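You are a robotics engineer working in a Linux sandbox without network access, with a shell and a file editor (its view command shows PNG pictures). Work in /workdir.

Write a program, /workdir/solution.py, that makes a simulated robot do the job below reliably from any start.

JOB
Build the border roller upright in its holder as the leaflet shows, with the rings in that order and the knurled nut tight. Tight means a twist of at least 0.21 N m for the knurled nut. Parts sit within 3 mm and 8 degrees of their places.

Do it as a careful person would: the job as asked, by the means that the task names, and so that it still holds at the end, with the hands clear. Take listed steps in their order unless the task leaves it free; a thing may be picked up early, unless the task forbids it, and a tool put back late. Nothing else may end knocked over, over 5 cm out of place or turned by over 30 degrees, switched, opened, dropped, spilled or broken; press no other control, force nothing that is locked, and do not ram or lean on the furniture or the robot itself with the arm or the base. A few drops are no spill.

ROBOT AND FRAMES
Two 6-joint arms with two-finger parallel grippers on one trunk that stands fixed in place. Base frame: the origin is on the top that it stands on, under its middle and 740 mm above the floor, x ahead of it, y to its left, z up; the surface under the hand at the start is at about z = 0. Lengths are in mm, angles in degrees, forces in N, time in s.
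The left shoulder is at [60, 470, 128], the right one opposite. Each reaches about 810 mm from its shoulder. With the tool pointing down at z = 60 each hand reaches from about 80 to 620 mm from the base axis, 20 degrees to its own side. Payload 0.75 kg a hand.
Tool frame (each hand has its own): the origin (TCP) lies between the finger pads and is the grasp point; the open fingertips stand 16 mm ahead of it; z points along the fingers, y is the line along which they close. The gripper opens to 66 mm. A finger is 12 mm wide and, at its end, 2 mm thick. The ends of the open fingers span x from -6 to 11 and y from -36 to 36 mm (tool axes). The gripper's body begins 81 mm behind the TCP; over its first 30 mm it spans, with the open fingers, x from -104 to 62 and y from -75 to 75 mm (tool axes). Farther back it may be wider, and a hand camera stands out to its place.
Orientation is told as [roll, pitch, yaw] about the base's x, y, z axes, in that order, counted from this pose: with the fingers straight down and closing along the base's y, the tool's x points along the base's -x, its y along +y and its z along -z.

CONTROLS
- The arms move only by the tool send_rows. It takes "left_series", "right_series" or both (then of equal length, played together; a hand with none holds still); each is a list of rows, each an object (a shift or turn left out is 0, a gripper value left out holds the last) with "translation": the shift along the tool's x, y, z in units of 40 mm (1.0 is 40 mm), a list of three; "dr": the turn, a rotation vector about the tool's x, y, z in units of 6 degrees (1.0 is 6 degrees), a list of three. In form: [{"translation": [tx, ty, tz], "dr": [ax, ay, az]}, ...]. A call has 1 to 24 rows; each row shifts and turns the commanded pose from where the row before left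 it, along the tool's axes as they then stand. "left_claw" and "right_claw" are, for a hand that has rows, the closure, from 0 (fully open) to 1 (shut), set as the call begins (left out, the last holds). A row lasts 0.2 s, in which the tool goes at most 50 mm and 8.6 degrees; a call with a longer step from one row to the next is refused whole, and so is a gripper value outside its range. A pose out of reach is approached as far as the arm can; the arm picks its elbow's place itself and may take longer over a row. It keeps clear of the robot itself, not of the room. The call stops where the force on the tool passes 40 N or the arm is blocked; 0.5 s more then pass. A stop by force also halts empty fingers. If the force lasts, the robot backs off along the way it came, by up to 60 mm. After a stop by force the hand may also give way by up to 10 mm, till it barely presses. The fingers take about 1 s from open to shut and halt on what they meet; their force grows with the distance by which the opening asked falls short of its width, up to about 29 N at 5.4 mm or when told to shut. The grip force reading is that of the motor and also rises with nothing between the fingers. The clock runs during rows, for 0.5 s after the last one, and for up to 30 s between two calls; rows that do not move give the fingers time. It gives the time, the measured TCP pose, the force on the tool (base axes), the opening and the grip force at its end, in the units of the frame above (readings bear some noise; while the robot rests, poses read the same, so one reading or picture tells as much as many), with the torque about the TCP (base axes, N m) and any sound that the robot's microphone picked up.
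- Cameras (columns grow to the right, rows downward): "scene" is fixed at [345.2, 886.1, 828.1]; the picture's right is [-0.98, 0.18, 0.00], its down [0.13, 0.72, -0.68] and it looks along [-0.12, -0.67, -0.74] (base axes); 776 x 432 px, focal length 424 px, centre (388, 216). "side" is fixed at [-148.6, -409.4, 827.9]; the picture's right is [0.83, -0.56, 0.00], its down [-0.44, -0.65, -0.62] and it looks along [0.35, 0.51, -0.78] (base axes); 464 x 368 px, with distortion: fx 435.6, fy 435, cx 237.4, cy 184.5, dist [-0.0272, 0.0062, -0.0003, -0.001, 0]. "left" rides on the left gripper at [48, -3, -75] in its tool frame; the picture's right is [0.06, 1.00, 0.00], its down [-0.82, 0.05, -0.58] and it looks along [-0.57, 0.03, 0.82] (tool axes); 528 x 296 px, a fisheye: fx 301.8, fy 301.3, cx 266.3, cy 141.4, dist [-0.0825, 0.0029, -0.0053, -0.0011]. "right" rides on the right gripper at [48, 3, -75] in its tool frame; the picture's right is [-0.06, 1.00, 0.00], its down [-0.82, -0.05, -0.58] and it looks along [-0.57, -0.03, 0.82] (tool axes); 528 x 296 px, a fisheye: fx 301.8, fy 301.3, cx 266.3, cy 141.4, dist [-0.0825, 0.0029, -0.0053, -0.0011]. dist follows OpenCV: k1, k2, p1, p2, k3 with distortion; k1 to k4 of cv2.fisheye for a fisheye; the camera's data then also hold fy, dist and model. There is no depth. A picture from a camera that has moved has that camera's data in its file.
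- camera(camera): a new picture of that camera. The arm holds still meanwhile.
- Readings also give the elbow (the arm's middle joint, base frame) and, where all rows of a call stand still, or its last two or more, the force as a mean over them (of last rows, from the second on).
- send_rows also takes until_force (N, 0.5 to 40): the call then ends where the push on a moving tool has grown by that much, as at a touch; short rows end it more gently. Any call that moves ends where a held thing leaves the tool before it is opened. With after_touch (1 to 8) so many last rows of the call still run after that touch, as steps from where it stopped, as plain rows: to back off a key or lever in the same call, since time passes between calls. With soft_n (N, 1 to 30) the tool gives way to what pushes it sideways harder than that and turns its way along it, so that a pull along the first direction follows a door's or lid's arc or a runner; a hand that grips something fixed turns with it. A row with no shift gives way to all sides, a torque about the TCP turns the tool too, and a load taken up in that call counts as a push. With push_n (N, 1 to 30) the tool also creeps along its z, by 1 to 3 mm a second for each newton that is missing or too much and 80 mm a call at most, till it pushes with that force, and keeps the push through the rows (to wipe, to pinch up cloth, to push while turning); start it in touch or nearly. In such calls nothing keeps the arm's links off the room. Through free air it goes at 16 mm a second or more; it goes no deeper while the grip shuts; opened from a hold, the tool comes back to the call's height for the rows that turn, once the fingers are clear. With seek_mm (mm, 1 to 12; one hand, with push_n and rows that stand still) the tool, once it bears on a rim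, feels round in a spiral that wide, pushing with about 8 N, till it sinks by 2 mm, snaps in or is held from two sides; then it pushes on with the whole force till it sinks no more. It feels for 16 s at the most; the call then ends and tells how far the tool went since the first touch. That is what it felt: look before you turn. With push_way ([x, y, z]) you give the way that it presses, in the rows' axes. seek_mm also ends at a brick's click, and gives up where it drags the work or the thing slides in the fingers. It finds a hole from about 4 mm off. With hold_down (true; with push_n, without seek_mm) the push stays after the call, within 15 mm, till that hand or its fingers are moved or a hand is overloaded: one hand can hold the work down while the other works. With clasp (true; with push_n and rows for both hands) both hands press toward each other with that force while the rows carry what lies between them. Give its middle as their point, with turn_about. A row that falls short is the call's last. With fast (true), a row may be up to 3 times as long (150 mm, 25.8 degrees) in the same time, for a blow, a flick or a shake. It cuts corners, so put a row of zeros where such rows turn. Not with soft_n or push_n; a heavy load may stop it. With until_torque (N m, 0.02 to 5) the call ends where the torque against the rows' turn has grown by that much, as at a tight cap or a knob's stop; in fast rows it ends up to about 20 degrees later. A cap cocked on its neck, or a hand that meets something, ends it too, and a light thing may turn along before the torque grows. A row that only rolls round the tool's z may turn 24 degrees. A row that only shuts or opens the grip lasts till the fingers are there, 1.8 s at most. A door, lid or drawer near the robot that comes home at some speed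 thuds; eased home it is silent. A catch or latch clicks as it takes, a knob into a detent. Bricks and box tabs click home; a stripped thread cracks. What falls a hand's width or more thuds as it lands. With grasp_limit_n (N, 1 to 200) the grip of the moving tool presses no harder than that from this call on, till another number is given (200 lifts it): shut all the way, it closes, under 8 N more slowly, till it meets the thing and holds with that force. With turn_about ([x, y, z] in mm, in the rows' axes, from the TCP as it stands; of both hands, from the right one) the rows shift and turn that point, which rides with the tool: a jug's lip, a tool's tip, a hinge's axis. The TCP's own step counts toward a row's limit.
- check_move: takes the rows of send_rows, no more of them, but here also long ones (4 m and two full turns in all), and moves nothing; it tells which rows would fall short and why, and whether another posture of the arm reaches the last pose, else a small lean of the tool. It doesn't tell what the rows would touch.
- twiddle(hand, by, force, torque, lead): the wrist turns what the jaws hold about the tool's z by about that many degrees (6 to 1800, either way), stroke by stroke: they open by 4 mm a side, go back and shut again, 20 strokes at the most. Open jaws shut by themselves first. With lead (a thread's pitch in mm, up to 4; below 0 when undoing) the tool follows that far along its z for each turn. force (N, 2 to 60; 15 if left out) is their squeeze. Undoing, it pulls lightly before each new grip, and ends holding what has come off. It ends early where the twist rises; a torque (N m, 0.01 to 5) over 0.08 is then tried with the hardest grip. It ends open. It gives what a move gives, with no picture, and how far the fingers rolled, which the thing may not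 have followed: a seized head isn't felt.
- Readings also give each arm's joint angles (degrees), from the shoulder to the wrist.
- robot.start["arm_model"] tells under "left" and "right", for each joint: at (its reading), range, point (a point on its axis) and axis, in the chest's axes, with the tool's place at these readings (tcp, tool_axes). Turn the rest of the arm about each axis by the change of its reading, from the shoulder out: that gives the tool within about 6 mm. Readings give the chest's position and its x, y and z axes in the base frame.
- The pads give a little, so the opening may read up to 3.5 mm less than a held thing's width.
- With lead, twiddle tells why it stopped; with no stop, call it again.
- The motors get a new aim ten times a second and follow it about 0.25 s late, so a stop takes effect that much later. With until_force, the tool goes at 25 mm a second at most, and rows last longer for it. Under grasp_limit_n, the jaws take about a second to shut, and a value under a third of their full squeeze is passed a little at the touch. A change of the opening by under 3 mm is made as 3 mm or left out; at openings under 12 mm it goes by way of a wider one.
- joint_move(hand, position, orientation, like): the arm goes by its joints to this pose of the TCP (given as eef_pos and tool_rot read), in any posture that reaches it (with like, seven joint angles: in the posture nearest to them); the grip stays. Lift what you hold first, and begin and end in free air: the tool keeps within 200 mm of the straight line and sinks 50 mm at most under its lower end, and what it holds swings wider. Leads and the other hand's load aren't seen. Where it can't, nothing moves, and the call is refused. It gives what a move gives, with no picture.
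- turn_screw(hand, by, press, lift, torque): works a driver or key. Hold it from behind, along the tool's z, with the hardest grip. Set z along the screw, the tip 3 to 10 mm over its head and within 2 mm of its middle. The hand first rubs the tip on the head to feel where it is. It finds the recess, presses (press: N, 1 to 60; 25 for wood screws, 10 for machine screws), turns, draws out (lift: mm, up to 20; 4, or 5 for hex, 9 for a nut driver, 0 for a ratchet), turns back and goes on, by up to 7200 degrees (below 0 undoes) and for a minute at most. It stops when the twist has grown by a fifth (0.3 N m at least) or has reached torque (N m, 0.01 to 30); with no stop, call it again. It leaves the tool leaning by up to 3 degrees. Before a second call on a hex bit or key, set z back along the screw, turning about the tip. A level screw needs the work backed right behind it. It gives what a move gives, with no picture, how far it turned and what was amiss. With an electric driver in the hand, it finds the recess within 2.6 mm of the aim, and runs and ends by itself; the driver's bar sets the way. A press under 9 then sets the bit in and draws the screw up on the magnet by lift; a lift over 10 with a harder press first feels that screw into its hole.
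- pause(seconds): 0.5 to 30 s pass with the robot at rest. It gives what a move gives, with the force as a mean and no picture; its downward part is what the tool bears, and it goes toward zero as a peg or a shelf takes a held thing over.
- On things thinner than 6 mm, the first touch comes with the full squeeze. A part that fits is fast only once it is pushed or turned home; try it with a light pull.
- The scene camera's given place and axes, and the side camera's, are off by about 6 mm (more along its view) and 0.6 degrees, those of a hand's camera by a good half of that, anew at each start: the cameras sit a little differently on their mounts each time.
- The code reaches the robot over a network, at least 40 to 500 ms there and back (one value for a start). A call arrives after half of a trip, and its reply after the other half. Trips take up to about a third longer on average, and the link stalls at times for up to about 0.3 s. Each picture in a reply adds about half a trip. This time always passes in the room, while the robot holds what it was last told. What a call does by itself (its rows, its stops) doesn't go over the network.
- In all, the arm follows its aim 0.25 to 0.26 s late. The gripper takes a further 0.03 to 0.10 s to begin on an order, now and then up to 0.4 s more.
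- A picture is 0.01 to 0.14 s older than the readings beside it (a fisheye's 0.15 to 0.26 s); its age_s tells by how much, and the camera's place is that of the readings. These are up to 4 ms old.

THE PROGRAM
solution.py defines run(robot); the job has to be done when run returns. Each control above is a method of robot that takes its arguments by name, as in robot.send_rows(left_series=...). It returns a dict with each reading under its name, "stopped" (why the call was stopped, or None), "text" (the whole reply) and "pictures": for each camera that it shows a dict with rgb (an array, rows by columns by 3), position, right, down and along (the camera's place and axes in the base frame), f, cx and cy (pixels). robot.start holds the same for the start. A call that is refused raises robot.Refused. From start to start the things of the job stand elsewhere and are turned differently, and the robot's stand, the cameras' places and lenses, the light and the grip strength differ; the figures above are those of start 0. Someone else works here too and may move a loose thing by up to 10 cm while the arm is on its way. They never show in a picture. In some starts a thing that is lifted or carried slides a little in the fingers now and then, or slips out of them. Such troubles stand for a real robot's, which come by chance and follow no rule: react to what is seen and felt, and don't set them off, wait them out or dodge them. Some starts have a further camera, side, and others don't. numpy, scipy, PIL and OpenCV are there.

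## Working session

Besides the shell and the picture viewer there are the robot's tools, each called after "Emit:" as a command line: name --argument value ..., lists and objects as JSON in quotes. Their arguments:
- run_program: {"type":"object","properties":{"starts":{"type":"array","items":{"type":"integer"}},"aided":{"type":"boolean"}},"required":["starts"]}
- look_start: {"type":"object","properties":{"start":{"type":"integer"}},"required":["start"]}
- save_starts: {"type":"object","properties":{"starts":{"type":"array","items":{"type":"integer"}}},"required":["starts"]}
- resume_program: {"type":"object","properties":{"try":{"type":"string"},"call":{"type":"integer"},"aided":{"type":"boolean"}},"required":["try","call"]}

Start 0 reads:
clock: 0.0
left_eef_pos: [320.1, 148.3, 245.5]
left_tool_rot: [0.7, 0.7, -0.2]
left_ft_force: [-1.0, 0.5, -0.5]
left_torque: [-0.02, -0.02, -0.01]
left_opening: 66.0
left_gripper_force: 0.0
left_joint angles: [51.0, 11.7, 0.0, 71.4, 0.1, 97.8, 50.8]
left_elbow: [135.0, 377.0, 410.0]
right_eef_pos: [336.7, -104.5, 220.6]
right_tool_rot: [-0.7, 0.5, 0.1]
right_ft_force: [-0.3, 0.8, 0.0]
right_torque: [0.04, -0.04, 0.04]
right_opening: 66.0
right_gripper_force: 0.0
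right_joint angles: [52.9, 21.0, 0.0, 62.6, 0.0, 97.3, 52.8]
right_elbow: [157.9, -340.0, 387.0]
chest position: [-0.0, -0.0, 127.9]
chest axes: [[1.0, 0.0004, 0.0], [-0.0004, 1.0, 0.0], [0.0, 0.0, 1.0]]
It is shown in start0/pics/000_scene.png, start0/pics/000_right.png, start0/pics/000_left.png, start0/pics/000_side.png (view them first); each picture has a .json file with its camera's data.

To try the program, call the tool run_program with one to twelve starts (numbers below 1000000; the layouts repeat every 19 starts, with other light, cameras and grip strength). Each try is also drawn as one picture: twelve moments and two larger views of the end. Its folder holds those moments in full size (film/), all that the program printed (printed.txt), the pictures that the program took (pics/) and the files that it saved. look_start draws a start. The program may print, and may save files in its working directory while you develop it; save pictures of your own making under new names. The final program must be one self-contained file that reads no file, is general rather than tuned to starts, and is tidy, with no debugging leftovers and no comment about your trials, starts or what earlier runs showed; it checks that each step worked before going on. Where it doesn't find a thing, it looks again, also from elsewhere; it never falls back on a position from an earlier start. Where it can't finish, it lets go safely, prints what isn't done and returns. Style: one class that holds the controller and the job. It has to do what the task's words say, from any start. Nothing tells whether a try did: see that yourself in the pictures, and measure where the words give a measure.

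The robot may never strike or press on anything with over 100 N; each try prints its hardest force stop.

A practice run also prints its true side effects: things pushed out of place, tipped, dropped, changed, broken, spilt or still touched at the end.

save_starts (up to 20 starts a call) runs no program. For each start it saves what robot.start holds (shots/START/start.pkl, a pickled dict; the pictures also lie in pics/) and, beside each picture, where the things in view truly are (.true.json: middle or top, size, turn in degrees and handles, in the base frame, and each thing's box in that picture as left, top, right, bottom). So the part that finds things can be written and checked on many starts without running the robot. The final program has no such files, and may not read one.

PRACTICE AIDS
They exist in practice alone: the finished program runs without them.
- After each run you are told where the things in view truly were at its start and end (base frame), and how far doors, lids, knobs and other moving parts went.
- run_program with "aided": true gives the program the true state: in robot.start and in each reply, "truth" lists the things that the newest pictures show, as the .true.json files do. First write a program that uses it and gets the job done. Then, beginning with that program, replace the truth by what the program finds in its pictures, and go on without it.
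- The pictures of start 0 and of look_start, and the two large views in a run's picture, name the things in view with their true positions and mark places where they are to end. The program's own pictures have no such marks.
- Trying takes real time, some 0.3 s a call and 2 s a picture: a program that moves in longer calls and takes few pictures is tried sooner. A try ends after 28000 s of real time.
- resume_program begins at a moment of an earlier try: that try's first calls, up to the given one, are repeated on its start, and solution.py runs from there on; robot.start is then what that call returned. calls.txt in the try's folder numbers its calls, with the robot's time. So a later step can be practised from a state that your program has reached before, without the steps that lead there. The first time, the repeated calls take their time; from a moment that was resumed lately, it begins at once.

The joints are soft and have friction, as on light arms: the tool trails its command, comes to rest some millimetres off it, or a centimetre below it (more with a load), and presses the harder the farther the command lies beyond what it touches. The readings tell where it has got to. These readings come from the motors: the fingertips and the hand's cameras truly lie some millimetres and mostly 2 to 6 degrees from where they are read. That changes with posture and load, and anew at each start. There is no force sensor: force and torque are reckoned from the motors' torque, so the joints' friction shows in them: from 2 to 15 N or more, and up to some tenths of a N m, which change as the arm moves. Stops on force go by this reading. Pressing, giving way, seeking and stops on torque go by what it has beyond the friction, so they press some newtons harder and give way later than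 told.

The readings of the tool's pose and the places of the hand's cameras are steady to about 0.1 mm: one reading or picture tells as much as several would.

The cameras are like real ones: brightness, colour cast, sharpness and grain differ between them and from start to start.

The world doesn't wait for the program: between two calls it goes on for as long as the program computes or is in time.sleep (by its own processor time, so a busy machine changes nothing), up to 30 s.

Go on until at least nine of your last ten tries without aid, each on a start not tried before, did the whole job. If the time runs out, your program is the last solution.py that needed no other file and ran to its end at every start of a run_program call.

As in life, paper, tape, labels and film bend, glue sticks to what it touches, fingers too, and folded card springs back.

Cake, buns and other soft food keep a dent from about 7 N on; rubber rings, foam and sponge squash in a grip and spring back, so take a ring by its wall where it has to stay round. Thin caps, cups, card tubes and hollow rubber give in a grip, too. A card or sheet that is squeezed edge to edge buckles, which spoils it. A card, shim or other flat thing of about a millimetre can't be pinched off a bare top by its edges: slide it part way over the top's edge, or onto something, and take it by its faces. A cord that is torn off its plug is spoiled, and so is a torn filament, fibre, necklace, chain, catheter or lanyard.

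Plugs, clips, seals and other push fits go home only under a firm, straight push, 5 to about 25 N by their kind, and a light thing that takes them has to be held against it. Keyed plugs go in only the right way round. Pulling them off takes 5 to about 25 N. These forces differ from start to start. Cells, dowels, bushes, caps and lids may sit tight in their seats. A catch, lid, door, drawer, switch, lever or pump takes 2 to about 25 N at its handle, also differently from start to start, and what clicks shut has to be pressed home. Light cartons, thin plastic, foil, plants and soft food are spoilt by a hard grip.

```bash
cd /workdir; ls -laR . | head -50; cat start0/pics/*.json; nproc; python3 -c "import numpy, scipy, cv2, PIL; print(numpy.__version__, scipy.__version__, cv2.__version__, PIL.__version__)"; python3 --version
```

```text
.:
total 16
drwxr-xr-x  4 agent agent 4096 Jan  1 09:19 .
drwxr-xr-x 22 root  root  4096 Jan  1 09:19 ..
drwxr-xr-x  2 agent agent 4096 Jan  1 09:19 pics
drwxr-xr-x  3 agent agent 4096 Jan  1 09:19 start0

./pics:
total 8
drwxr-xr-x 2 agent agent 4096 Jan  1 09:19 .
drwxr-xr-x 4 agent agent 4096 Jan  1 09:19 ..

./start0:
total 12
drwxr-xr-x 3 agent agent 4096 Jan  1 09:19 .
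drwxr-xr-x 4 agent agent 4096 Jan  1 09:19 ..
drwxr-xr-x 2 agent agent 4096 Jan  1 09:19 pics

./start0/pics:
total 1156
drwxr-xr-x 2 agent agent   4096 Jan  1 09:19 .
drwxr-xr-x 3 agent agent   4096 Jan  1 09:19 ..
-rw-r--r-- 1 agent agent    271 Jan  1  1970 000_left.json
-rw-r--r-- 1 agent agent 216808 Jan  1  1970 000_left.png
-rw-r--r-- 1 agent agent    276 Jan  1  1970 000_right.json
-rw-r--r-- 1 agent agent 244186 Jan  1  1970 000_right.png
-rw-r--r-- 1 agent agent    195 Jan  1  1970 000_scene.json
-rw-r--r-- 1 agent agent 454863 Jan  1  1970 000_scene.png
-rw-r--r-- 1 agent agent    276 Jan  1  1970 000_side.json
-rw-r--r-- 1 agent agent 236882 Jan  1  1970 000_side.png
{"position": [272.9, 144.3, 319.9], "right": [-0.0543, 0.9984, 0.0114], "down": [0.8241, 0.0383, 0.5652], "along": [0.5639, 0.04, -0.8249], "f": 301.8, "cx": 266.3, "cy": 141.4, "fy": 301.3, "dist": [-0.0825, 0.0029, -0.0053, -0.0011], "model": "fisheye", "age_s": 0.203}{"position": [288.3, -101.9, 295.4], "right": [0.0598, 0.9981, -0.0149], "down": [0.8216, -0.0408, 0.5685], "along": [0.5668, -0.0462, -0.8225], "f": 301.8, "cx": 266.3, "cy": 141.4, "fy": 301.3, "dist": [-0.0825, 0.0029, -0.0053, -0.0011], "model": "fisheye", "age_s": 0.229}{"position": [345.2, 886.1, 828.1], "right": [-0.9837, 0.1797, 0.0], "down": [0.1322, 0.7237, -0.6773], "along": [-0.1217, -0.6663, -0.7357], "f": 424.3, "cx": 388.0, "cy": 216.0, "age_s": 0.072}{"position": [-148.6, -409.4, 827.9], "right": [0.8262, -0.5634, 0.0], "down": [-0.4418, -0.6479, -0.6205], "along": [0.3496, 0.5126, -0.7842], "f": 435.6, "cx": 237.4, "cy": 184.5, "fy": 435.0, "dist": [-0.0272, 0.0062, -0.0003, -0.001, 0], "model": "radial", "age_s": 0.043}2
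2.3.5 1.16.1 4.12.0 12.3.0
Python 3.13.15
```

View /workdir/start0/pics/000_scene.png

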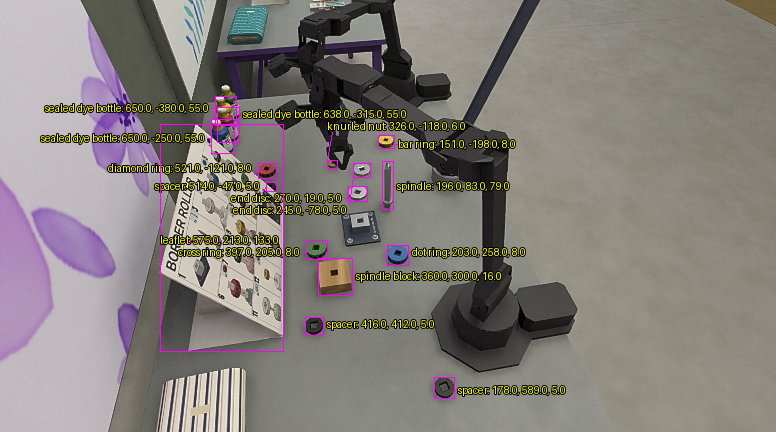

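View /workdir/start0/pics/000_right.png

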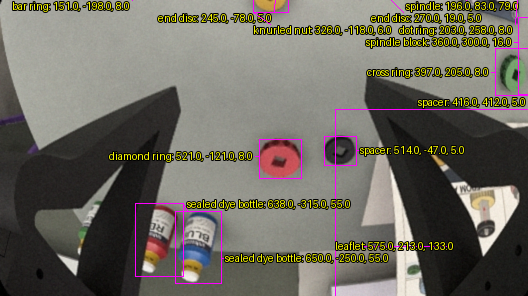

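View /workdir/start0/pics/000_left.png

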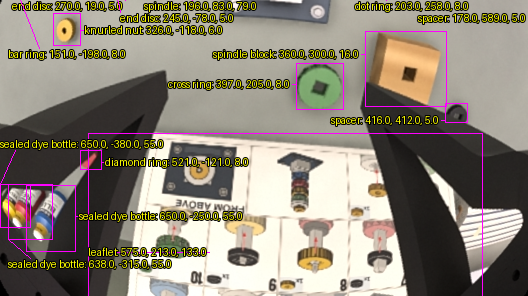

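View /workdir/start0/pics/000_side.png

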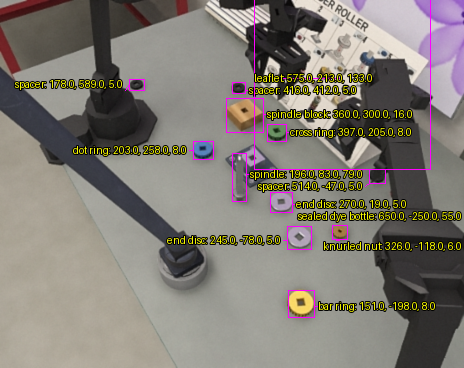

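Emit:
save_starts --starts '[0,1,2,3,4,5,6,7,8,9,10,11,12,13,14,15,16,17,18,19]'

```text
shots/0: start.pkl, pics/000_scene.true.json, pics/000_right.true.json, pics/000_left.true.json, pics/000_side.true.json
shots/1: start.pkl, pics/000_scene.true.json, pics/000_right.true.json, pics/000_left.true.json, pics/000_side.true.json
shots/2: start.pkl, pics/000_scene.true.json, pics/000_right.true.json, pics/000_left.true.json, pics/000_side.true.json
shots/3: start.pkl, pics/000_scene.true.json, pics/000_right.true.json, pics/000_left.true.json, pics/000_side.true.json
shots/4: start.pkl, pics/000_scene.true.json, pics/000_right.true.json, pics/000_left.true.json, pics/000_side.true.json
shots/5: start.pkl, pics/000_scene.true.json, pics/000_right.true.json, pics/000_left.true.json, pics/000_side.true.json
shots/6: start.pkl, pics/000_scene.true.json, pics/000_right.true.json, pics/000_left.true.json, pics/000_side.true.json
shots/7: start.pkl, pics/000_scene.true.json, pics/000_right.true.json, pics/000_left.true.json, pics/000_side.true.json
shots/8: start.pkl, pics/000_scene.true.json, pics/000_right.true.json, pics/000_left.true.json, pics/000_side.true.json
shots/9: start.pkl, pics/000_scene.true.json, pics/000_right.true.json, pics/000_left.true.json, pics/000_side.true.json
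shots/10: start.pkl, pics/000_scene.true.json, pics/000_right.true.json, pics/000_left.true.json, pics/000_side.true.json
shots/11: start.pkl, pics/000_scene.true.json, pics/000_right.true.json, pics/000_left.true.json, pics/000_side.true.json
shots/12: start.pkl, pics/000_scene.true.json, pics/000_right.true.json, pics/000_left.true.json, pics/000_side.true.json
shots/13: start.pkl, pics/000_scene.true.json, pics/000_right.true.json, pics/000_left.true.json, pics/000_side.true.json
shots/14: start.pkl, pics/000_scene.true.json, pics/000_right.true.json, pics/000_left.true.json, pics/000_side.true.json
shots/15: start.pkl, pics/000_scene.true.json, pics/000_right.true.json, pics/000_left.true.json, pics/000_side.true.json
shots/16: start.pkl, pics/000_scene.true.json, pics/000_right.true.json, pics/000_left.true.json, pics/000_side.true.json
shots/17: start.pkl, pics/000_scene.true.json, pics/000_right.true.json, pics/000_left.true.json, pics/000_side.true.json
shots/18: start.pkl, pics/000_scene.true.json, pics/000_right.true.json, pics/000_left.true.json, pics/000_side.true.json
shots/19: start.pkl, pics/000_scene.true.json, pics/000_right.true.json, pics/000_left.true.json, pics/000_side.true.json
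```

```bash
cd /workdir; ls -R shots/0; cat shots/0/pics/000_scene.true.json; echo; python3 -c "
import pickle, numpy as np
s=pickle.load(open('shots/0/start.pkl','rb'))
for k,v in s.items():
    if k=='pictures':
        for c,p in v.items():
            print(c,{a:(b.shape if hasattr(b,'shape') and a=='rgb' else b) for a,b in p.items()})
    else: print(k,':',v)
"
```

```text
shots/0:
pics
start.pkl

shots/0/pics:
000_left.json
000_left.png
000_left.true.json
000_right.json
000_right.png
000_right.true.json
000_scene.json
000_scene.png
000_scene.true.json
000_side.json
000_side.png
000_side.true.json
{"time_s": 0.0, "things": [{"name": "spindle", "centre": [196.0, 83.0, 79.0], "size": [30.0, 30.0, 157.0], "yaw": 65.0, "tilt": 0, "foot_top_z": [0.0, 157.0], "box": [382, 161, 393, 209]}, {"name": "end disc", "centre": [270.0, 19.0, 5.0], "size": [51.0, 51.0, 10.0], "yaw": 150.0, "tilt": 0, "foot_top_z": [0.0, 10.0], "box": [348, 186, 367, 201]}, {"name": "dot ring", "centre": [203.0, 258.0, 8.0], "size": [50.0, 50.0, 16.0], "yaw": -29.0, "tilt": 0, "foot_top_z": [0.0, 16.0], "box": [387, 245, 408, 265]}, {"name": "spacer", "centre": [514.0, -47.0, 5.0], "size": [38.0, 38.0, 10.0], "yaw": 154.0, "tilt": 0, "foot_top_z": [0.0, 10.0], "box": [266, 182, 276, 191]}, {"name": "diamond ring", "centre": [521.0, -121.0, 8.0], "size": [50.0, 50.0, 16.0], "yaw": -112.0, "tilt": 0, "foot_top_z": [0.0, 16.0], "box": [258, 163, 276, 178]}, {"name": "spacer", "centre": [416.0, 412.0, 5.0], "size": [38.0, 38.0, 10.0], "yaw": -1.0, "tilt": 0, "foot_top_z": [0.0, 10.0], "box": [305, 317, 323, 335]}, {"name": "bar ring", "centre": [151.0, -198.0, 8.0], "size": [50.0, 50.0, 16.0], "yaw": 150.0, "tilt": 0, "foot_top_z": [0.0, 16.0], "box": [378, 135, 394, 148]}, {"name": "spacer", "centre":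 [178.0, 589.0, 5.0], "size": [38.0, 38.0, 10.0], "yaw": -79.0, "tilt": 0, "foot_top_z": [0.0, 10.0], "box": [434, 377, 454, 398]}, {"name": "cross ring", "centre": [397.0, 205.0, 8.0], "size": [50.0, 50.0, 16.0], "yaw": -103.0, "tilt": 0, "foot_top_z": [0.0, 16.0], "box": [306, 240, 327, 259]}, {"name": "end disc", "centre": [245.0, -78.0, 5.0], "size": [51.0, 51.0, 10.0], "yaw": -172.0, "tilt": 0, "foot_top_z": [0.0, 10.0], "box": [353, 163, 370, 177]}, {"name": "knurled nut", "centre": [326.0, -118.0, 6.0], "size": [32.0, 32.0, 12.0], "yaw": 175.0, "tilt": 0, "foot_top_z": [0.0, 13.0], "box": [327, 160, 337, 168]}, {"name": "spindle block", "centre": [360.0, 300.0, 16.0], "size": [70.0, 70.0, 32.0], "yaw": -90.0, "tilt": 0, "foot_top_z": [0.0, 32.0], "box": [318, 258, 352, 295]}, {"name": "leaflet", "centre": [575.0, 213.0, 133.0], "size": [420.0, 193.0, 265.0], "yaw": -91.0, "tilt": 0, "foot_top_z": [0.0, 265.0], "box": [160, 124, 283, 351]}, {"name": "sealed dye bottle", "centre": [650.0, -250.0, 55.0], "size": [48.0, 46.0, 110.0], "yaw": -93.0, "tilt": 0, "foot_top_z": [0.0, 110.0], "box": [211, 119, 234, 153]}, {"name": "sealed dye bottle", "centre": [638.0, -315.0, 55.0], "size": [48.0, 46.0, 110.0], "yaw": -92.0, "tilt": 0, "foot_top_z": [0.0, 110.0], "box": [217, 107, 239, 142]}, {"name": "sealed dye bottle", "centre": [650.0, -380.0, 55.0], "size": [48.0, 46.0, 110.0], "yaw": -84.0, "tilt": 0, "foot_top_z": [0.0, 110.0], "box": [215, 96, 236, 125]}]}
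stopped : None
text : clock: 0.0
left_eef_pos: [320.1, 148.3, 245.5]
left_tool_rot: [0.7, 0.7, -0.2]
left_ft_force: [-1.0, 0.5, -0.5]
left_torque: [-0.02, -0.02, -0.01]
left_opening: 66.0
left_gripper_force: 0.0
left_joint angles: [51.0, 11.7, 0.0, 71.4, 0.1, 97.8, 50.8]
left_elbow: [135.0, 377.0, 410.0]
right_eef_pos: [336.7, -104.5, 220.6]
right_tool_rot: [-0.7, 0.5, 0.1]
right_ft_force: [-0.3, 0.8, 0.0]
right_torque: [0.04, -0.04, 0.04]
right_opening: 66.0
right_gripper_force: 0.0
right_joint angles: [52.9, 21.0, 0.0, 62.6, 0.0, 97.3, 52.8]
right_elbow: [157.9, -340.0, 387.0]
chest position: [-0.0, -0.0, 127.9]
chest axes: [[1.0, 0.0004, 0.0], [-0.0004, 1.0, 0.0], [0.0, 0.0, 1.0]]
clock : 0.0
left_eef_pos : [320.1, 148.3, 245.5]
left_tool_rot : [0.7, 0.7, -0.2]
left_ft_force : [-1.0, 0.5, -0.5]
left_torque : [-0.02, -0.02, -0.01]
left_opening : 66.0
left_gripper_force : 0.0
left_joint angles : [51.0, 11.7, 0.0, 71.4, 0.1, 97.8, 50.8]
left_elbow : [135.0, 377.0, 410.0]
right_eef_pos : [336.7, -104.5, 220.6]
right_tool_rot : [-0.7, 0.5, 0.1]
right_ft_force : [-0.3, 0.8, 0.0]
right_torque : [0.04, -0.04, 0.04]
right_opening : 66.0
right_gripper_force : 0.0
right_joint angles : [52.9, 21.0, 0.0, 62.6, 0.0, 97.3, 52.8]
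right_elbow : [157.9, -340.0, 387.0]
chest position : [-0.0, -0.0, 127.9]
chest axes : [[1.0, 0.0004, 0.0], [-0.0004, 1.0, 0.0], [0.0, 0.0, 1.0]]
scene {'position': array([345.2, 886.1, 828.1]), 'right': array([-0.9837,  0.1797,  0.    ]), 'down': array([ 0.1322,  0.7237, -0.6773]), 'along': array([-0.1217, -0.6663, -0.7357]), 'f': 424.3, 'cx': 388.0, 'cy': 216.0, 'age_s': 0.072, 'rgb': (432, 776, 3)}
right {'position': array([ 288.3, -101.9,  295.4]), 'right': array([ 0.0598,  0.9981, -0.0149]), 'down': array([ 0.8216, -0.0408,  0.5685]), 'along': array([ 0.5668, -0.0462, -0.8225]), 'f': 301.8, 'cx': 266.3, 'cy': 141.4, 'fy': 301.3, 'dist': array([-0.0825,  0.0029, -0.0053, -0.0011]), 'model': 'fisheye', 'age_s': 0.229, 'rgb': (296, 528, 3)}
left {'position': array([272.9, 144.3, 319.9]), 'right': array([-0.0543,  0.9984,  0.0114]), 'down': array([0.8241, 0.0383, 0.5652]), 'along': array([ 0.5639,  0.04  , -0.8249]), 'f': 301.8, 'cx': 266.3, 'cy': 141.4, 'fy': 301.3, 'dist': array([-0.0825,  0.0029, -0.0053, -0.0011]), 'model': 'fisheye', 'age_s': 0.203, 'rgb': (296, 528, 3)}
side {'position': array([-148.6, -409.4,  827.9]), 'right': array([ 0.8262, -0.5634,  0.    ]), 'down': array([-0.4418, -0.6479, -0.6205]), 'along': array([ 0.3496,  0.5126, -0.7842]), 'f': 435.6, 'cx': 237.4, 'cy': 184.5, 'fy': 435.0, 'dist': array([-0.0272,  0.0062, -0.0003, -0.001 ,  0.    ]), 'model': 'radial', 'age_s': 0.043, 'rgb': (368, 464, 3)}
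arm_model : {'left': {'at': [51.03, 11.75, 0.0, 71.44, 0.09, 97.83, 50.76], 'range': [[-175.0, 175.0], [-104.0, 70.0], [0.0, 0.0], [2.0, 178.0], [-175.0, 175.0], [-105.0, 126.0], [-175.0, 175.0]], 'point': [[60.0, 470.0, -48.0], [60.0, 470.0, 0.0], [60.0, 470.0, 0.0], [135.1, 377.2, 281.6], [260.0, 222.8, 305.4], [322.4, 145.6, 317.2], [321.1, 146.9, 212.5]], 'axis': [[0.0, 0.0, -1.0], [0.7775, 0.6289, 0.0], [0.0, 0.0, 0.0], [0.7775, 0.6289, 0.0], [-0.6244, 0.772, -0.1187], [0.7776, 0.6287, -0.0016], [0.0124, -0.0128, 0.9998]], 'slides': [False, False, False, False, False, False, False], 'tcp': [320.0, 148.1, 117.5], 'tool_axes': [[-0.9999, 0.004, 0.0116], [0.0042, 0.9999, 0.0127], [-0.0116, 0.0128, -0.9999]]}, 'right': {'at': [52.89, 20.98, 0.0, 62.62, -0.03, 97.28, 52.76], 'range': [[-175.0, 175.0], [-104.0, 70.0], [0.0, 0.0], [2.0, 178.0], [-175.0, 175.0], [-105.0, 126.0], [-175.0, 175.0]], 'point': [[60.0, -470.0, -48.0], [60.0, -470.0, 0.0], [60.0, -470.0, 0.0], [158.3, -340.0, 258.8], [278.3, -181.5, 281.1], [338.2, -102.2, 292.3], [337.3, -103.6, 187.5]], 'axis': [[0.0, 0.0, 1.0], [-0.7975, 0.6033, 0.0], [0.0, 0.0, 0.0], [-0.7975, 0.6033, 0.0], [0.5996, 0.7925, 0.1115], [-0.7975, 0.6034, -0.0006], [-0.0088, -0.0125, -0.9999]], 'slides': [False, False, False, False, False, False, False], 'tcp': [336.5, -104.7, 92.6], 'tool_axes': [[-1.0, -0.0014, 0.008], [-0.0015, 0.9999, -0.0125], [-0.008, -0.0125, -0.9999]]}}
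```

```bash
cd /workdir; cat > /tmp/lst.py <<'E'
import json,glob,pickle
for s in range(20):
    t=json.load(open(f'shots/{s}/pics/000_scene.true.json'))['things']
    st=pickle.load(open(f'shots/{s}/start.pkl','rb'))
    print('==',s, list(st['pictures'].keys()), st['left_eef_pos'],st['right_eef_pos'],st['chest position'], st['pictures']['scene']['position'],st['pictures']['scene']['f'],st['pictures']['scene']['rgb'].shape)
    print('   ','; '.join(f"{x['name']} {[int(c) for c in x['centre']]} {int(x['yaw'])} {x['tilt'] or ''}" for x in t))
E
python3 /tmp/lst.py
python3 -c "
from PIL import Image
for k in range(5):
    ims=[Image.open(f'shots/{s}/pics/000_scene.png') for s in range(4*k,4*k+4)]
    W=Image.new('RGB',(776*2,432*2))
    for i,im in enumerate(ims): W.paste(im,((i%2)*776,(i//2)*432))
    W.save(f'/tmp/sc{k}.png')
"
```

```text
== 0 ['scene', 'right', 'left', 'side'] [320.1, 148.3, 245.5] [336.7, -104.5, 220.6] [-0.0, -0.0, 127.9] [345.2 886.1 828.1] 424.3 (432, 776, 3)
    spindle [196, 83, 79] 65 ; end disc [270, 19, 5] 150 ; dot ring [203, 258, 8] -29 ; spacer [514, -47, 5] 154 ; diamond ring [521, -121, 8] -112 ; spacer [416, 412, 5] -1 ; bar ring [151, -198, 8] 150 ; spacer [178, 589, 5] -79 ; cross ring [397, 205, 8] -103 ; end disc [245, -78, 5] -172 ; knurled nut [326, -118, 6] 175 ; spindle block [360, 300, 16] -90 ; leaflet [575, 213, 133] -91 ; sealed dye bottle [650, -250, 55] -93 ; sealed dye bottle [638, -315, 55] -92 ; sealed dye bottle [650, -380, 55] -84 
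== 1 ['scene', 'right', 'left', 'side'] [326.4, 132.8, 220.8] [325.4, -136.0, 221.0] [0.1, -0.2, 128.1] [-299.4 -619.7  618.4] 529.5 (432, 776, 3)
    spindle [497, 263, 79] -85 ; end disc [257, -148, 5] 104 ; dot ring [89, 122, 8] -79 ; spacer [363, 121, 5] 80 ; diamond ring [379, -2, 8] 139 ; spacer [283, 275, 5] -27 ; bar ring [388, -111, 8] -155 ; spacer [315, 345, 5] -83 ; cross ring [190, 20, 8] 14 ; end disc [220, -337, 5] 82 ; knurled nut [333, -220, 6] 138 ; spindle block [360, 200, 16] -90 ; leaflet [574, 3, 133] -88 ; sealed dye bottle [650, -350, 55] -93 ; sealed dye bottle [638, -415, 55] -92 
== 2 ['scene', 'right', 'left', 'side'] [362.2, 357.9, 264.9] [289.0, -6.0, 219.8] [-0.0, -0.0, 128.0] [-423.7 -975.1 1361.2] 593.5 (432, 776, 3)
    spindle [169, 97, 79] -65 ; end disc [391, -291, 5] -13 ; dot ring [332, 457, 8] -93 ; spacer [153, -202, 5] -167 ; diamond ring [258, 1, 8] -9 ; spacer [399, 377, 5] 102 ; bar ring [424, -200, 8] -4 ; spacer [256, 376, 5] 118 ; cross ring [138, 360, 8] -19 ; end disc [257, -140, 5] 74 ; knurled nut [371, 49, 6] 110 ; spindle block [360, 250, 16] -90 ; leaflet [547, 112, 133] -79 ; striped fabric bolt [620, 600, 25] 2 
== 3 ['scene', 'right', 'left', 'side'] [362.0, 260.3, 221.5] [287.9, -22.4, 219.5] [0.0, -0.2, 128.2] [-295.6  712.  1246.5] 593.5 (432, 776, 3)
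    spindle [115, 53, 79] -87 ; end disc [63, -194, 5] 115 ; dot ring [112, 304, 8] -132 ; spacer [94, 123, 5] 89 ; diamond ring [158, -80, 8] 161 ; spacer [319, 115, 5] -148 ; bar ring [284, -27, 8] 42 ; spacer [268, 453, 5] -89 ; cross ring [309, 372, 8] 22 ; end disc [319, -174, 5] -111 ; knurled nut [403, -314, 6] -158 ; spindle block [310, 250, 16] -90 ; leaflet [509, 160, 133] -90 ; sealed dye bottle [600, -300, 55] -93 ; striped fabric bolt [570, 600, 25] 2 
== 4 ['scene', 'right', 'left', 'side'] [324.6, 136.8, 220.5] [326.6, -132.6, 220.9] [0.0, -0.2, 128.0] [-260.3  806.6 1039.1] 593.5 (432, 776, 3)
    spindle [428, 307, 79] -70 ; end disc [139, -118, 5] -52 ; dot ring [121, 141, 8] -141 ; spacer [322, -375, 5] -78 ; diamond ring [358, -174, 8] 35 ; spacer [470, 237, 5] 69 ; bar ring [468, -392, 8] 74 ; spacer [210, 212, 5] 114 ; cross ring [210, 310, 8] -88 ; end disc [401, -264, 5] -76 ; knurled nut [547, -295, 6] 10 ; spindle block [410, 150, 16] -90 ; leaflet [610, -31, 133] -91 
== 5 ['scene', 'right', 'left', 'side'] [328.0, 128.0, 220.5] [347.8, -230.0, 252.8] [0.1, -0.0, 128.1] [-416.3 -587.1 1102.9] 593.5 (432, 776, 3)
    spindle [310, 125, 79] 0 ; end disc [251, 207, 5] 157 ; dot ring [327, -50, 8] -59 ; spacer [403, -29, 5] -144 ; diamond ring [282, -370, 8] -27 ; spacer [221, 300, 5] -108 ; bar ring [416, -157, 8] 164 ; spacer [221, 374, 5] -46 ; cross ring [493, 404, 8] -21 ; end disc [262, -188, 5] -29 ; knurled nut [21, -187, 6] -163 ; spindle block [360, 200, 16] -90 ; leaflet [574, 36, 133] -94 ; sealed dye bottle [650, -350, 55] -93 ; sealed dye bottle [638, -415, 55] -92 ; sealed dye bottle [650, -480, 55] -84 
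== 6 ['scene', 'right', 'left', 'side'] [335.9, 108.4, 257.4] [305.7, -175.6, 245.7] [-0.2, 0.0, 127.9] [ 534.9 1046.8  849.3] 593.5 (432, 776, 3)
    spindle [305, -158, 17] -90 90; end disc [124, 81, 5] 162 ; dot ring [263, 329, 8] -100 ; spacer [304, -161, 5] 92 ; diamond ring [259, -230, 8] -119 ; spacer [424, -94, 5] 3 ; bar ring [396, -165, 8] -7 ; spacer [267, 185, 5] 27 ; cross ring [444, 13, 8] 54 ; end disc [393, -248, 5] -91 ; knurled nut [471, -314, 6] 82 ; spindle block [410, 150, 16] -90 ; leaflet [631, 33, 133] -101 
== 7 ['scene', 'right', 'left', 'side'] [355.6, 218.2, 221.2] [281.8, -63.9, 275.6] [0.1, -0.0, 128.1] [-576.5  931.9 1410.1] 593.5 (432, 776, 3)
    spindle [225, 161, 79] -116 ; end disc [331, -169, 5] -66 ; dot ring [121, 246, 8] 132 ; spacer [170, -195, 5] -85 ; diamond ring [187, -299, 8] -24 ; spacer [184, 19, 5] -140 ; bar ring [396, 97, 8] -147 ; spacer [274, 409, 5] -105 ; cross ring [209, 270, 8] -103 ; end disc [81, -88, 5] 43 ; knurled nut [402, -318, 6] 110 ; spindle block [360, 200, 16] -90 ; leaflet [567, -30, 133] -88 
== 8 ['scene', 'right', 'left', 'side'] [318.4, 151.6, 221.0] [329.8, -124.6, 257.5] [-0.0, 0.3, 128.0] [ 717.4 -388.9  844.4] 494.5 (432, 776, 3)
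    spindle [259, -33, 79] -27 ; end disc [220, -106, 5] -131 ; dot ring [239, 272, 8] 93 ; spacer [270, 98, 5] -43 ; diamond ring [189, -324, 8] 15 ; spacer [156, 37, 5] 139 ; bar ring [416, 8, 8] 44 ; spacer [540, 347, 5] -156 ; cross ring [350, 381, 8] -53 ; end disc [286, -210, 5] -102 ; knurled nut [404, -205, 6] -158 ; spindle block [410, 150, 16] -90 ; leaflet [622, 7, 133] -97 
== 9 ['scene', 'right', 'left', 'side'] [321.4, 145.7, 221.1] [361.4, -207.8, 221.2] [0.0, 0.0, 127.9] [-232.5  601.1  728.7] 554.3 (432, 776, 3)
    spindle [419, -14, 79] -120 ; end disc [315, -434, 5] 23 ; dot ring [421, 325, 8] -134 ; spacer [446, -278, 5] 94 ; diamond ring [377, -221, 8] -110 ; spacer [288, 396, 5] -31 ; bar ring [228, -13, 8] 72 ; spacer [296, 176, 5] -133 ; cross ring [142, 47, 8] 35 ; end disc [392, -106, 5] 37 ; knurled nut [474, -217, 6] -17 ; spindle block [410, 150, 16] -90 ; leaflet [629, -66, 133] -86 ; sealed dye bottle [700, -400, 55] -93 
== 10 ['scene', 'right', 'left', 'side'] [303.9, 179.5, 263.0] [340.1, -92.2, 219.8] [0.0, -0.1, 127.9] [ 687.3  792.5 1037.1] 593.5 (432, 776, 3)
    spindle [544, 226, 79] 119 ; end disc [461, -341, 5] -123 ; dot ring [250, 300, 8] 91 ; spacer [403, -54, 5] 88 ; diamond ring [323, -155, 8] 157 ; spacer [407, -153, 5] 39 ; bar ring [246, 76, 8] 174 ; spacer [378, 300, 5] -125 ; cross ring [175, 171, 8] 157 ; end disc [199, -68, 5] -50 ; knurled nut [287, -260, 6] -42 ; spindle block [410, 150, 16] -90 ; leaflet [630, -71, 133] -83 
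== 11 ['scene', 'right', 'left', 'side'] [360.5, 209.8, 221.6] [274.9, -88.2, 275.1] [0.1, 0.0, 127.9] [-253.7 -856.5  921.4] 593.5 (432, 776, 3)
    spindle [218, 251, 79] -52 ; end disc [270, 78, 5] 80 ; dot ring [297, 202, 8] 148 ; spacer [281, 1, 5] -88 ; diamond ring [190, -90, 8] 100 ; spacer [109, 195, 5] 176 ; bar ring [324, -214, 8] -11 ; spacer [234, 399, 5] 169 ; cross ring [62, 111, 8] 158 ; end disc [126, 18, 5] -160 ; knurled nut [198, -218, 6] 174 ; leaflet [480, 105, 133] -90 ; spindle block [260, 300, 16] -90 ; sealed dye bottle [550, -250, 55] -93 ; sealed dye bottle [538, -315, 55] -92 
== 12 ['scene', 'right', 'left', 'side'] [337.6, 101.5, 220.5] [347.9, -230.7, 221.2] [-0.0, 0.1, 128.0] [-320.6  442.6  793.8] 569.8 (432, 776, 3)
    spindle [132, 182, 79] 32 ; end disc [107, -285, 5] -111 ; dot ring [304, 61, 8] 80 ; spacer [247, -394, 5] 78 ; diamond ring [267, -205, 8] 72 ; spacer [434, -62, 5] -120 ; bar ring [555, -346, 8] -16 ; spacer [110, -56, 5] -61 ; cross ring [305, 292, 8] -29 ; end disc [232, -74, 5] -28 ; knurled nut [339, -177, 6] -93 ; spindle block [410, 50, 16] -90 ; leaflet [583, -40, 133] -88 
== 13 ['scene', 'right', 'left', 'side'] [358.8, 213.3, 221.3] [346.9, -65.9, 219.7] [0.0, 0.2, 127.9] [-283.7 -753.3  977.9] 593.5 (432, 776, 3)
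    spindle [261, 235, 79] -137 ; end disc [267, -29, 5] 19 ; dot ring [213, 356, 8] 178 ; spacer [164, 5, 5] -69 ; diamond ring [498, -138, 8] -27 ; spacer [485, 356, 5] 115 ; bar ring [104, -194, 8] -37 ; spacer [359, 533, 5] -73 ; cross ring [401, 118, 8] 31 ; end disc [330, -110, 5] -83 ; knurled nut [358, -217, 6] 1 ; spindle block [410, 250, 16] -90 ; leaflet [639, 130, 133] -88 
== 14 ['scene', 'right', 'left', 'side'] [288.5, 8.1, 219.6] [313.1, -277.5, 290.5] [0.2, 0.1, 128.0] [-340.5  563.1 1188.3] 593.5 (432, 776, 3)
    spindle [116, 115, 79] -113 ; end disc [247, -185, 5] 89 ; dot ring [459, 235, 8] 159 ; spacer [442, -435, 5] -17 ; diamond ring [252, -363, 8] 71 ; spacer [156, 271, 5] 139 ; bar ring [333, -264, 8] 85 ; spacer [370, 273, 5] 164 ; cross ring [177, -92, 8] -125 ; end disc [42, -243, 5] -100 ; knurled nut [348, -365, 6] 113 ; spindle block [360, 100, 16] -90 ; leaflet [575, -131, 133] -94 ; sealed dye bottle [650, -450, 55] -93 
== 15 ['scene', 'right', 'left', 'side'] [354.7, 220.3, 221.4] [328.3, -128.5, 251.8] [-0.0, -0.1, 128.0] [-349.8 -401.6  758.2] 593.5 (432, 776, 3)
    spindle [343, -85, 79] 5 ; end disc [139, -38, 5] 13 ; dot ring [268, 329, 8] -163 ; spacer [348, -146, 5] 56 ; diamond ring [172, -235, 8] 65 ; spacer [146, 278, 5] -153 ; bar ring [339, 68, 8] -90 ; spacer [199, 476, 5] -99 ; cross ring [185, 171, 8] -119 ; end disc [325, -300, 5] -3 ; knurled nut [268, -94, 6] 88 ; spindle block [310, 200, 16] -90 ; leaflet [520, -27, 133] -96 ; sealed dye bottle [600, -350, 55] -93 ; striped fabric bolt [570, 550, 25] 2 ; sealed dye bottle [588, -415, 55] -92 
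== 16 ['scene', 'right', 'left', 'side'] [289.3, 202.7, 305.4] [350.5, -42.1, 218.8] [0.0, 0.0, 128.0] [ -94.  -506.   886.1] 481.4 (432, 776, 3)
    spindle [287, 328, 79] 87 ; end disc [148, -145, 5] -178 ; dot ring [185, 397, 8] 139 ; spacer [506, -160, 5] -155 ; diamond ring [130, -222, 8] -149 ; spacer [230, 130, 5] 28 ; bar ring [253, -112, 8] -45 ; spacer [375, 434, 5] 81 ; cross ring [433, 333, 8] -114 ; end disc [290, -228, 5] -163 ; knurled nut [374, -385, 6] 131 ; spindle block [360, 200, 16] -90 ; leaflet [591, 99, 133] -91 
== 17 ['scene', 'right', 'left', 'side'] [281.4, 61.4, 273.5] [312.8, -163.0, 241.4] [-0.0, -0.1, 128.3] [606.5 657.6 652.8] 540.9 (432, 776, 3)
    spindle [477, 326, 79] 12 ; end disc [422, -251, 5] 108 ; dot ring [225, 39, 8] -19 ; spacer [349, -89, 5] 140 ; diamond ring [425, -344, 8] 135 ; spacer [197, 309, 5] 144 ; bar ring [366, -168, 8] 62 ; spacer [360, 249, 5] -175 ; cross ring [407, 21, 8] 54 ; end disc [272, -216, 5] 128 ; knurled nut [527, -286, 6] 107 ; spindle block [410, 150, 16] -90 ; leaflet [634, -21, 133] -92 
== 18 ['scene', 'right', 'left', 'side'] [330.1, 123.2, 220.6] [323.1, -141.3, 220.9] [0.0, 0.0, 128.1] [-666.6 1112.4 1073.4] 593.5 (432, 776, 3)
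    spindle [123, 288, 79] -101 ; end disc [173, -83, 5] 175 ; dot ring [134, 139, 8] 111 ; spacer [260, -152, 5] 144 ; diamond ring [456, -304, 8] -122 ; spacer [412, 70, 5] 115 ; bar ring [351, -183, 8] 90 ; spacer [348, -22, 5] 23 ; cross ring [320, 294, 8] -171 ; end disc [206, 50, 5] -96 ; knurled nut [172, -322, 6] -87 ; spindle block [360, 200, 16] -90 ; leaflet [585, 70, 133] -80 ; sealed dye bottle [650, -350, 55] -93 
== 19 ['scene', 'right', 'left', 'side'] [317.8, 152.4, 242.6] [345.9, -69.9, 244.0] [-0.2, 0.1, 127.9] [504.4 790.6 873.9] 438.3 (432, 776, 3)
    spindle [196, 83, 79] 65 ; end disc [270, 19, 5] 150 ; dot ring [203, 258, 8] -29 ; spacer [514, -47, 5] 154 ; diamond ring [521, -121, 8] -112 ; spacer [416, 412, 5] -1 ; bar ring [151, -198, 8] 150 ; spacer [178, 589, 5] -79 ; cross ring [397, 205, 8] -103 ; end disc [245, -78, 5] -172 ; knurled nut [326, -118, 6] 175 ; spindle block [360, 300, 16] -90 ; leaflet [575, 213, 133] -91 ; sealed dye bottle [650, -250, 55] -93 ; sealed dye bottle [638, -315, 55] -92 
```

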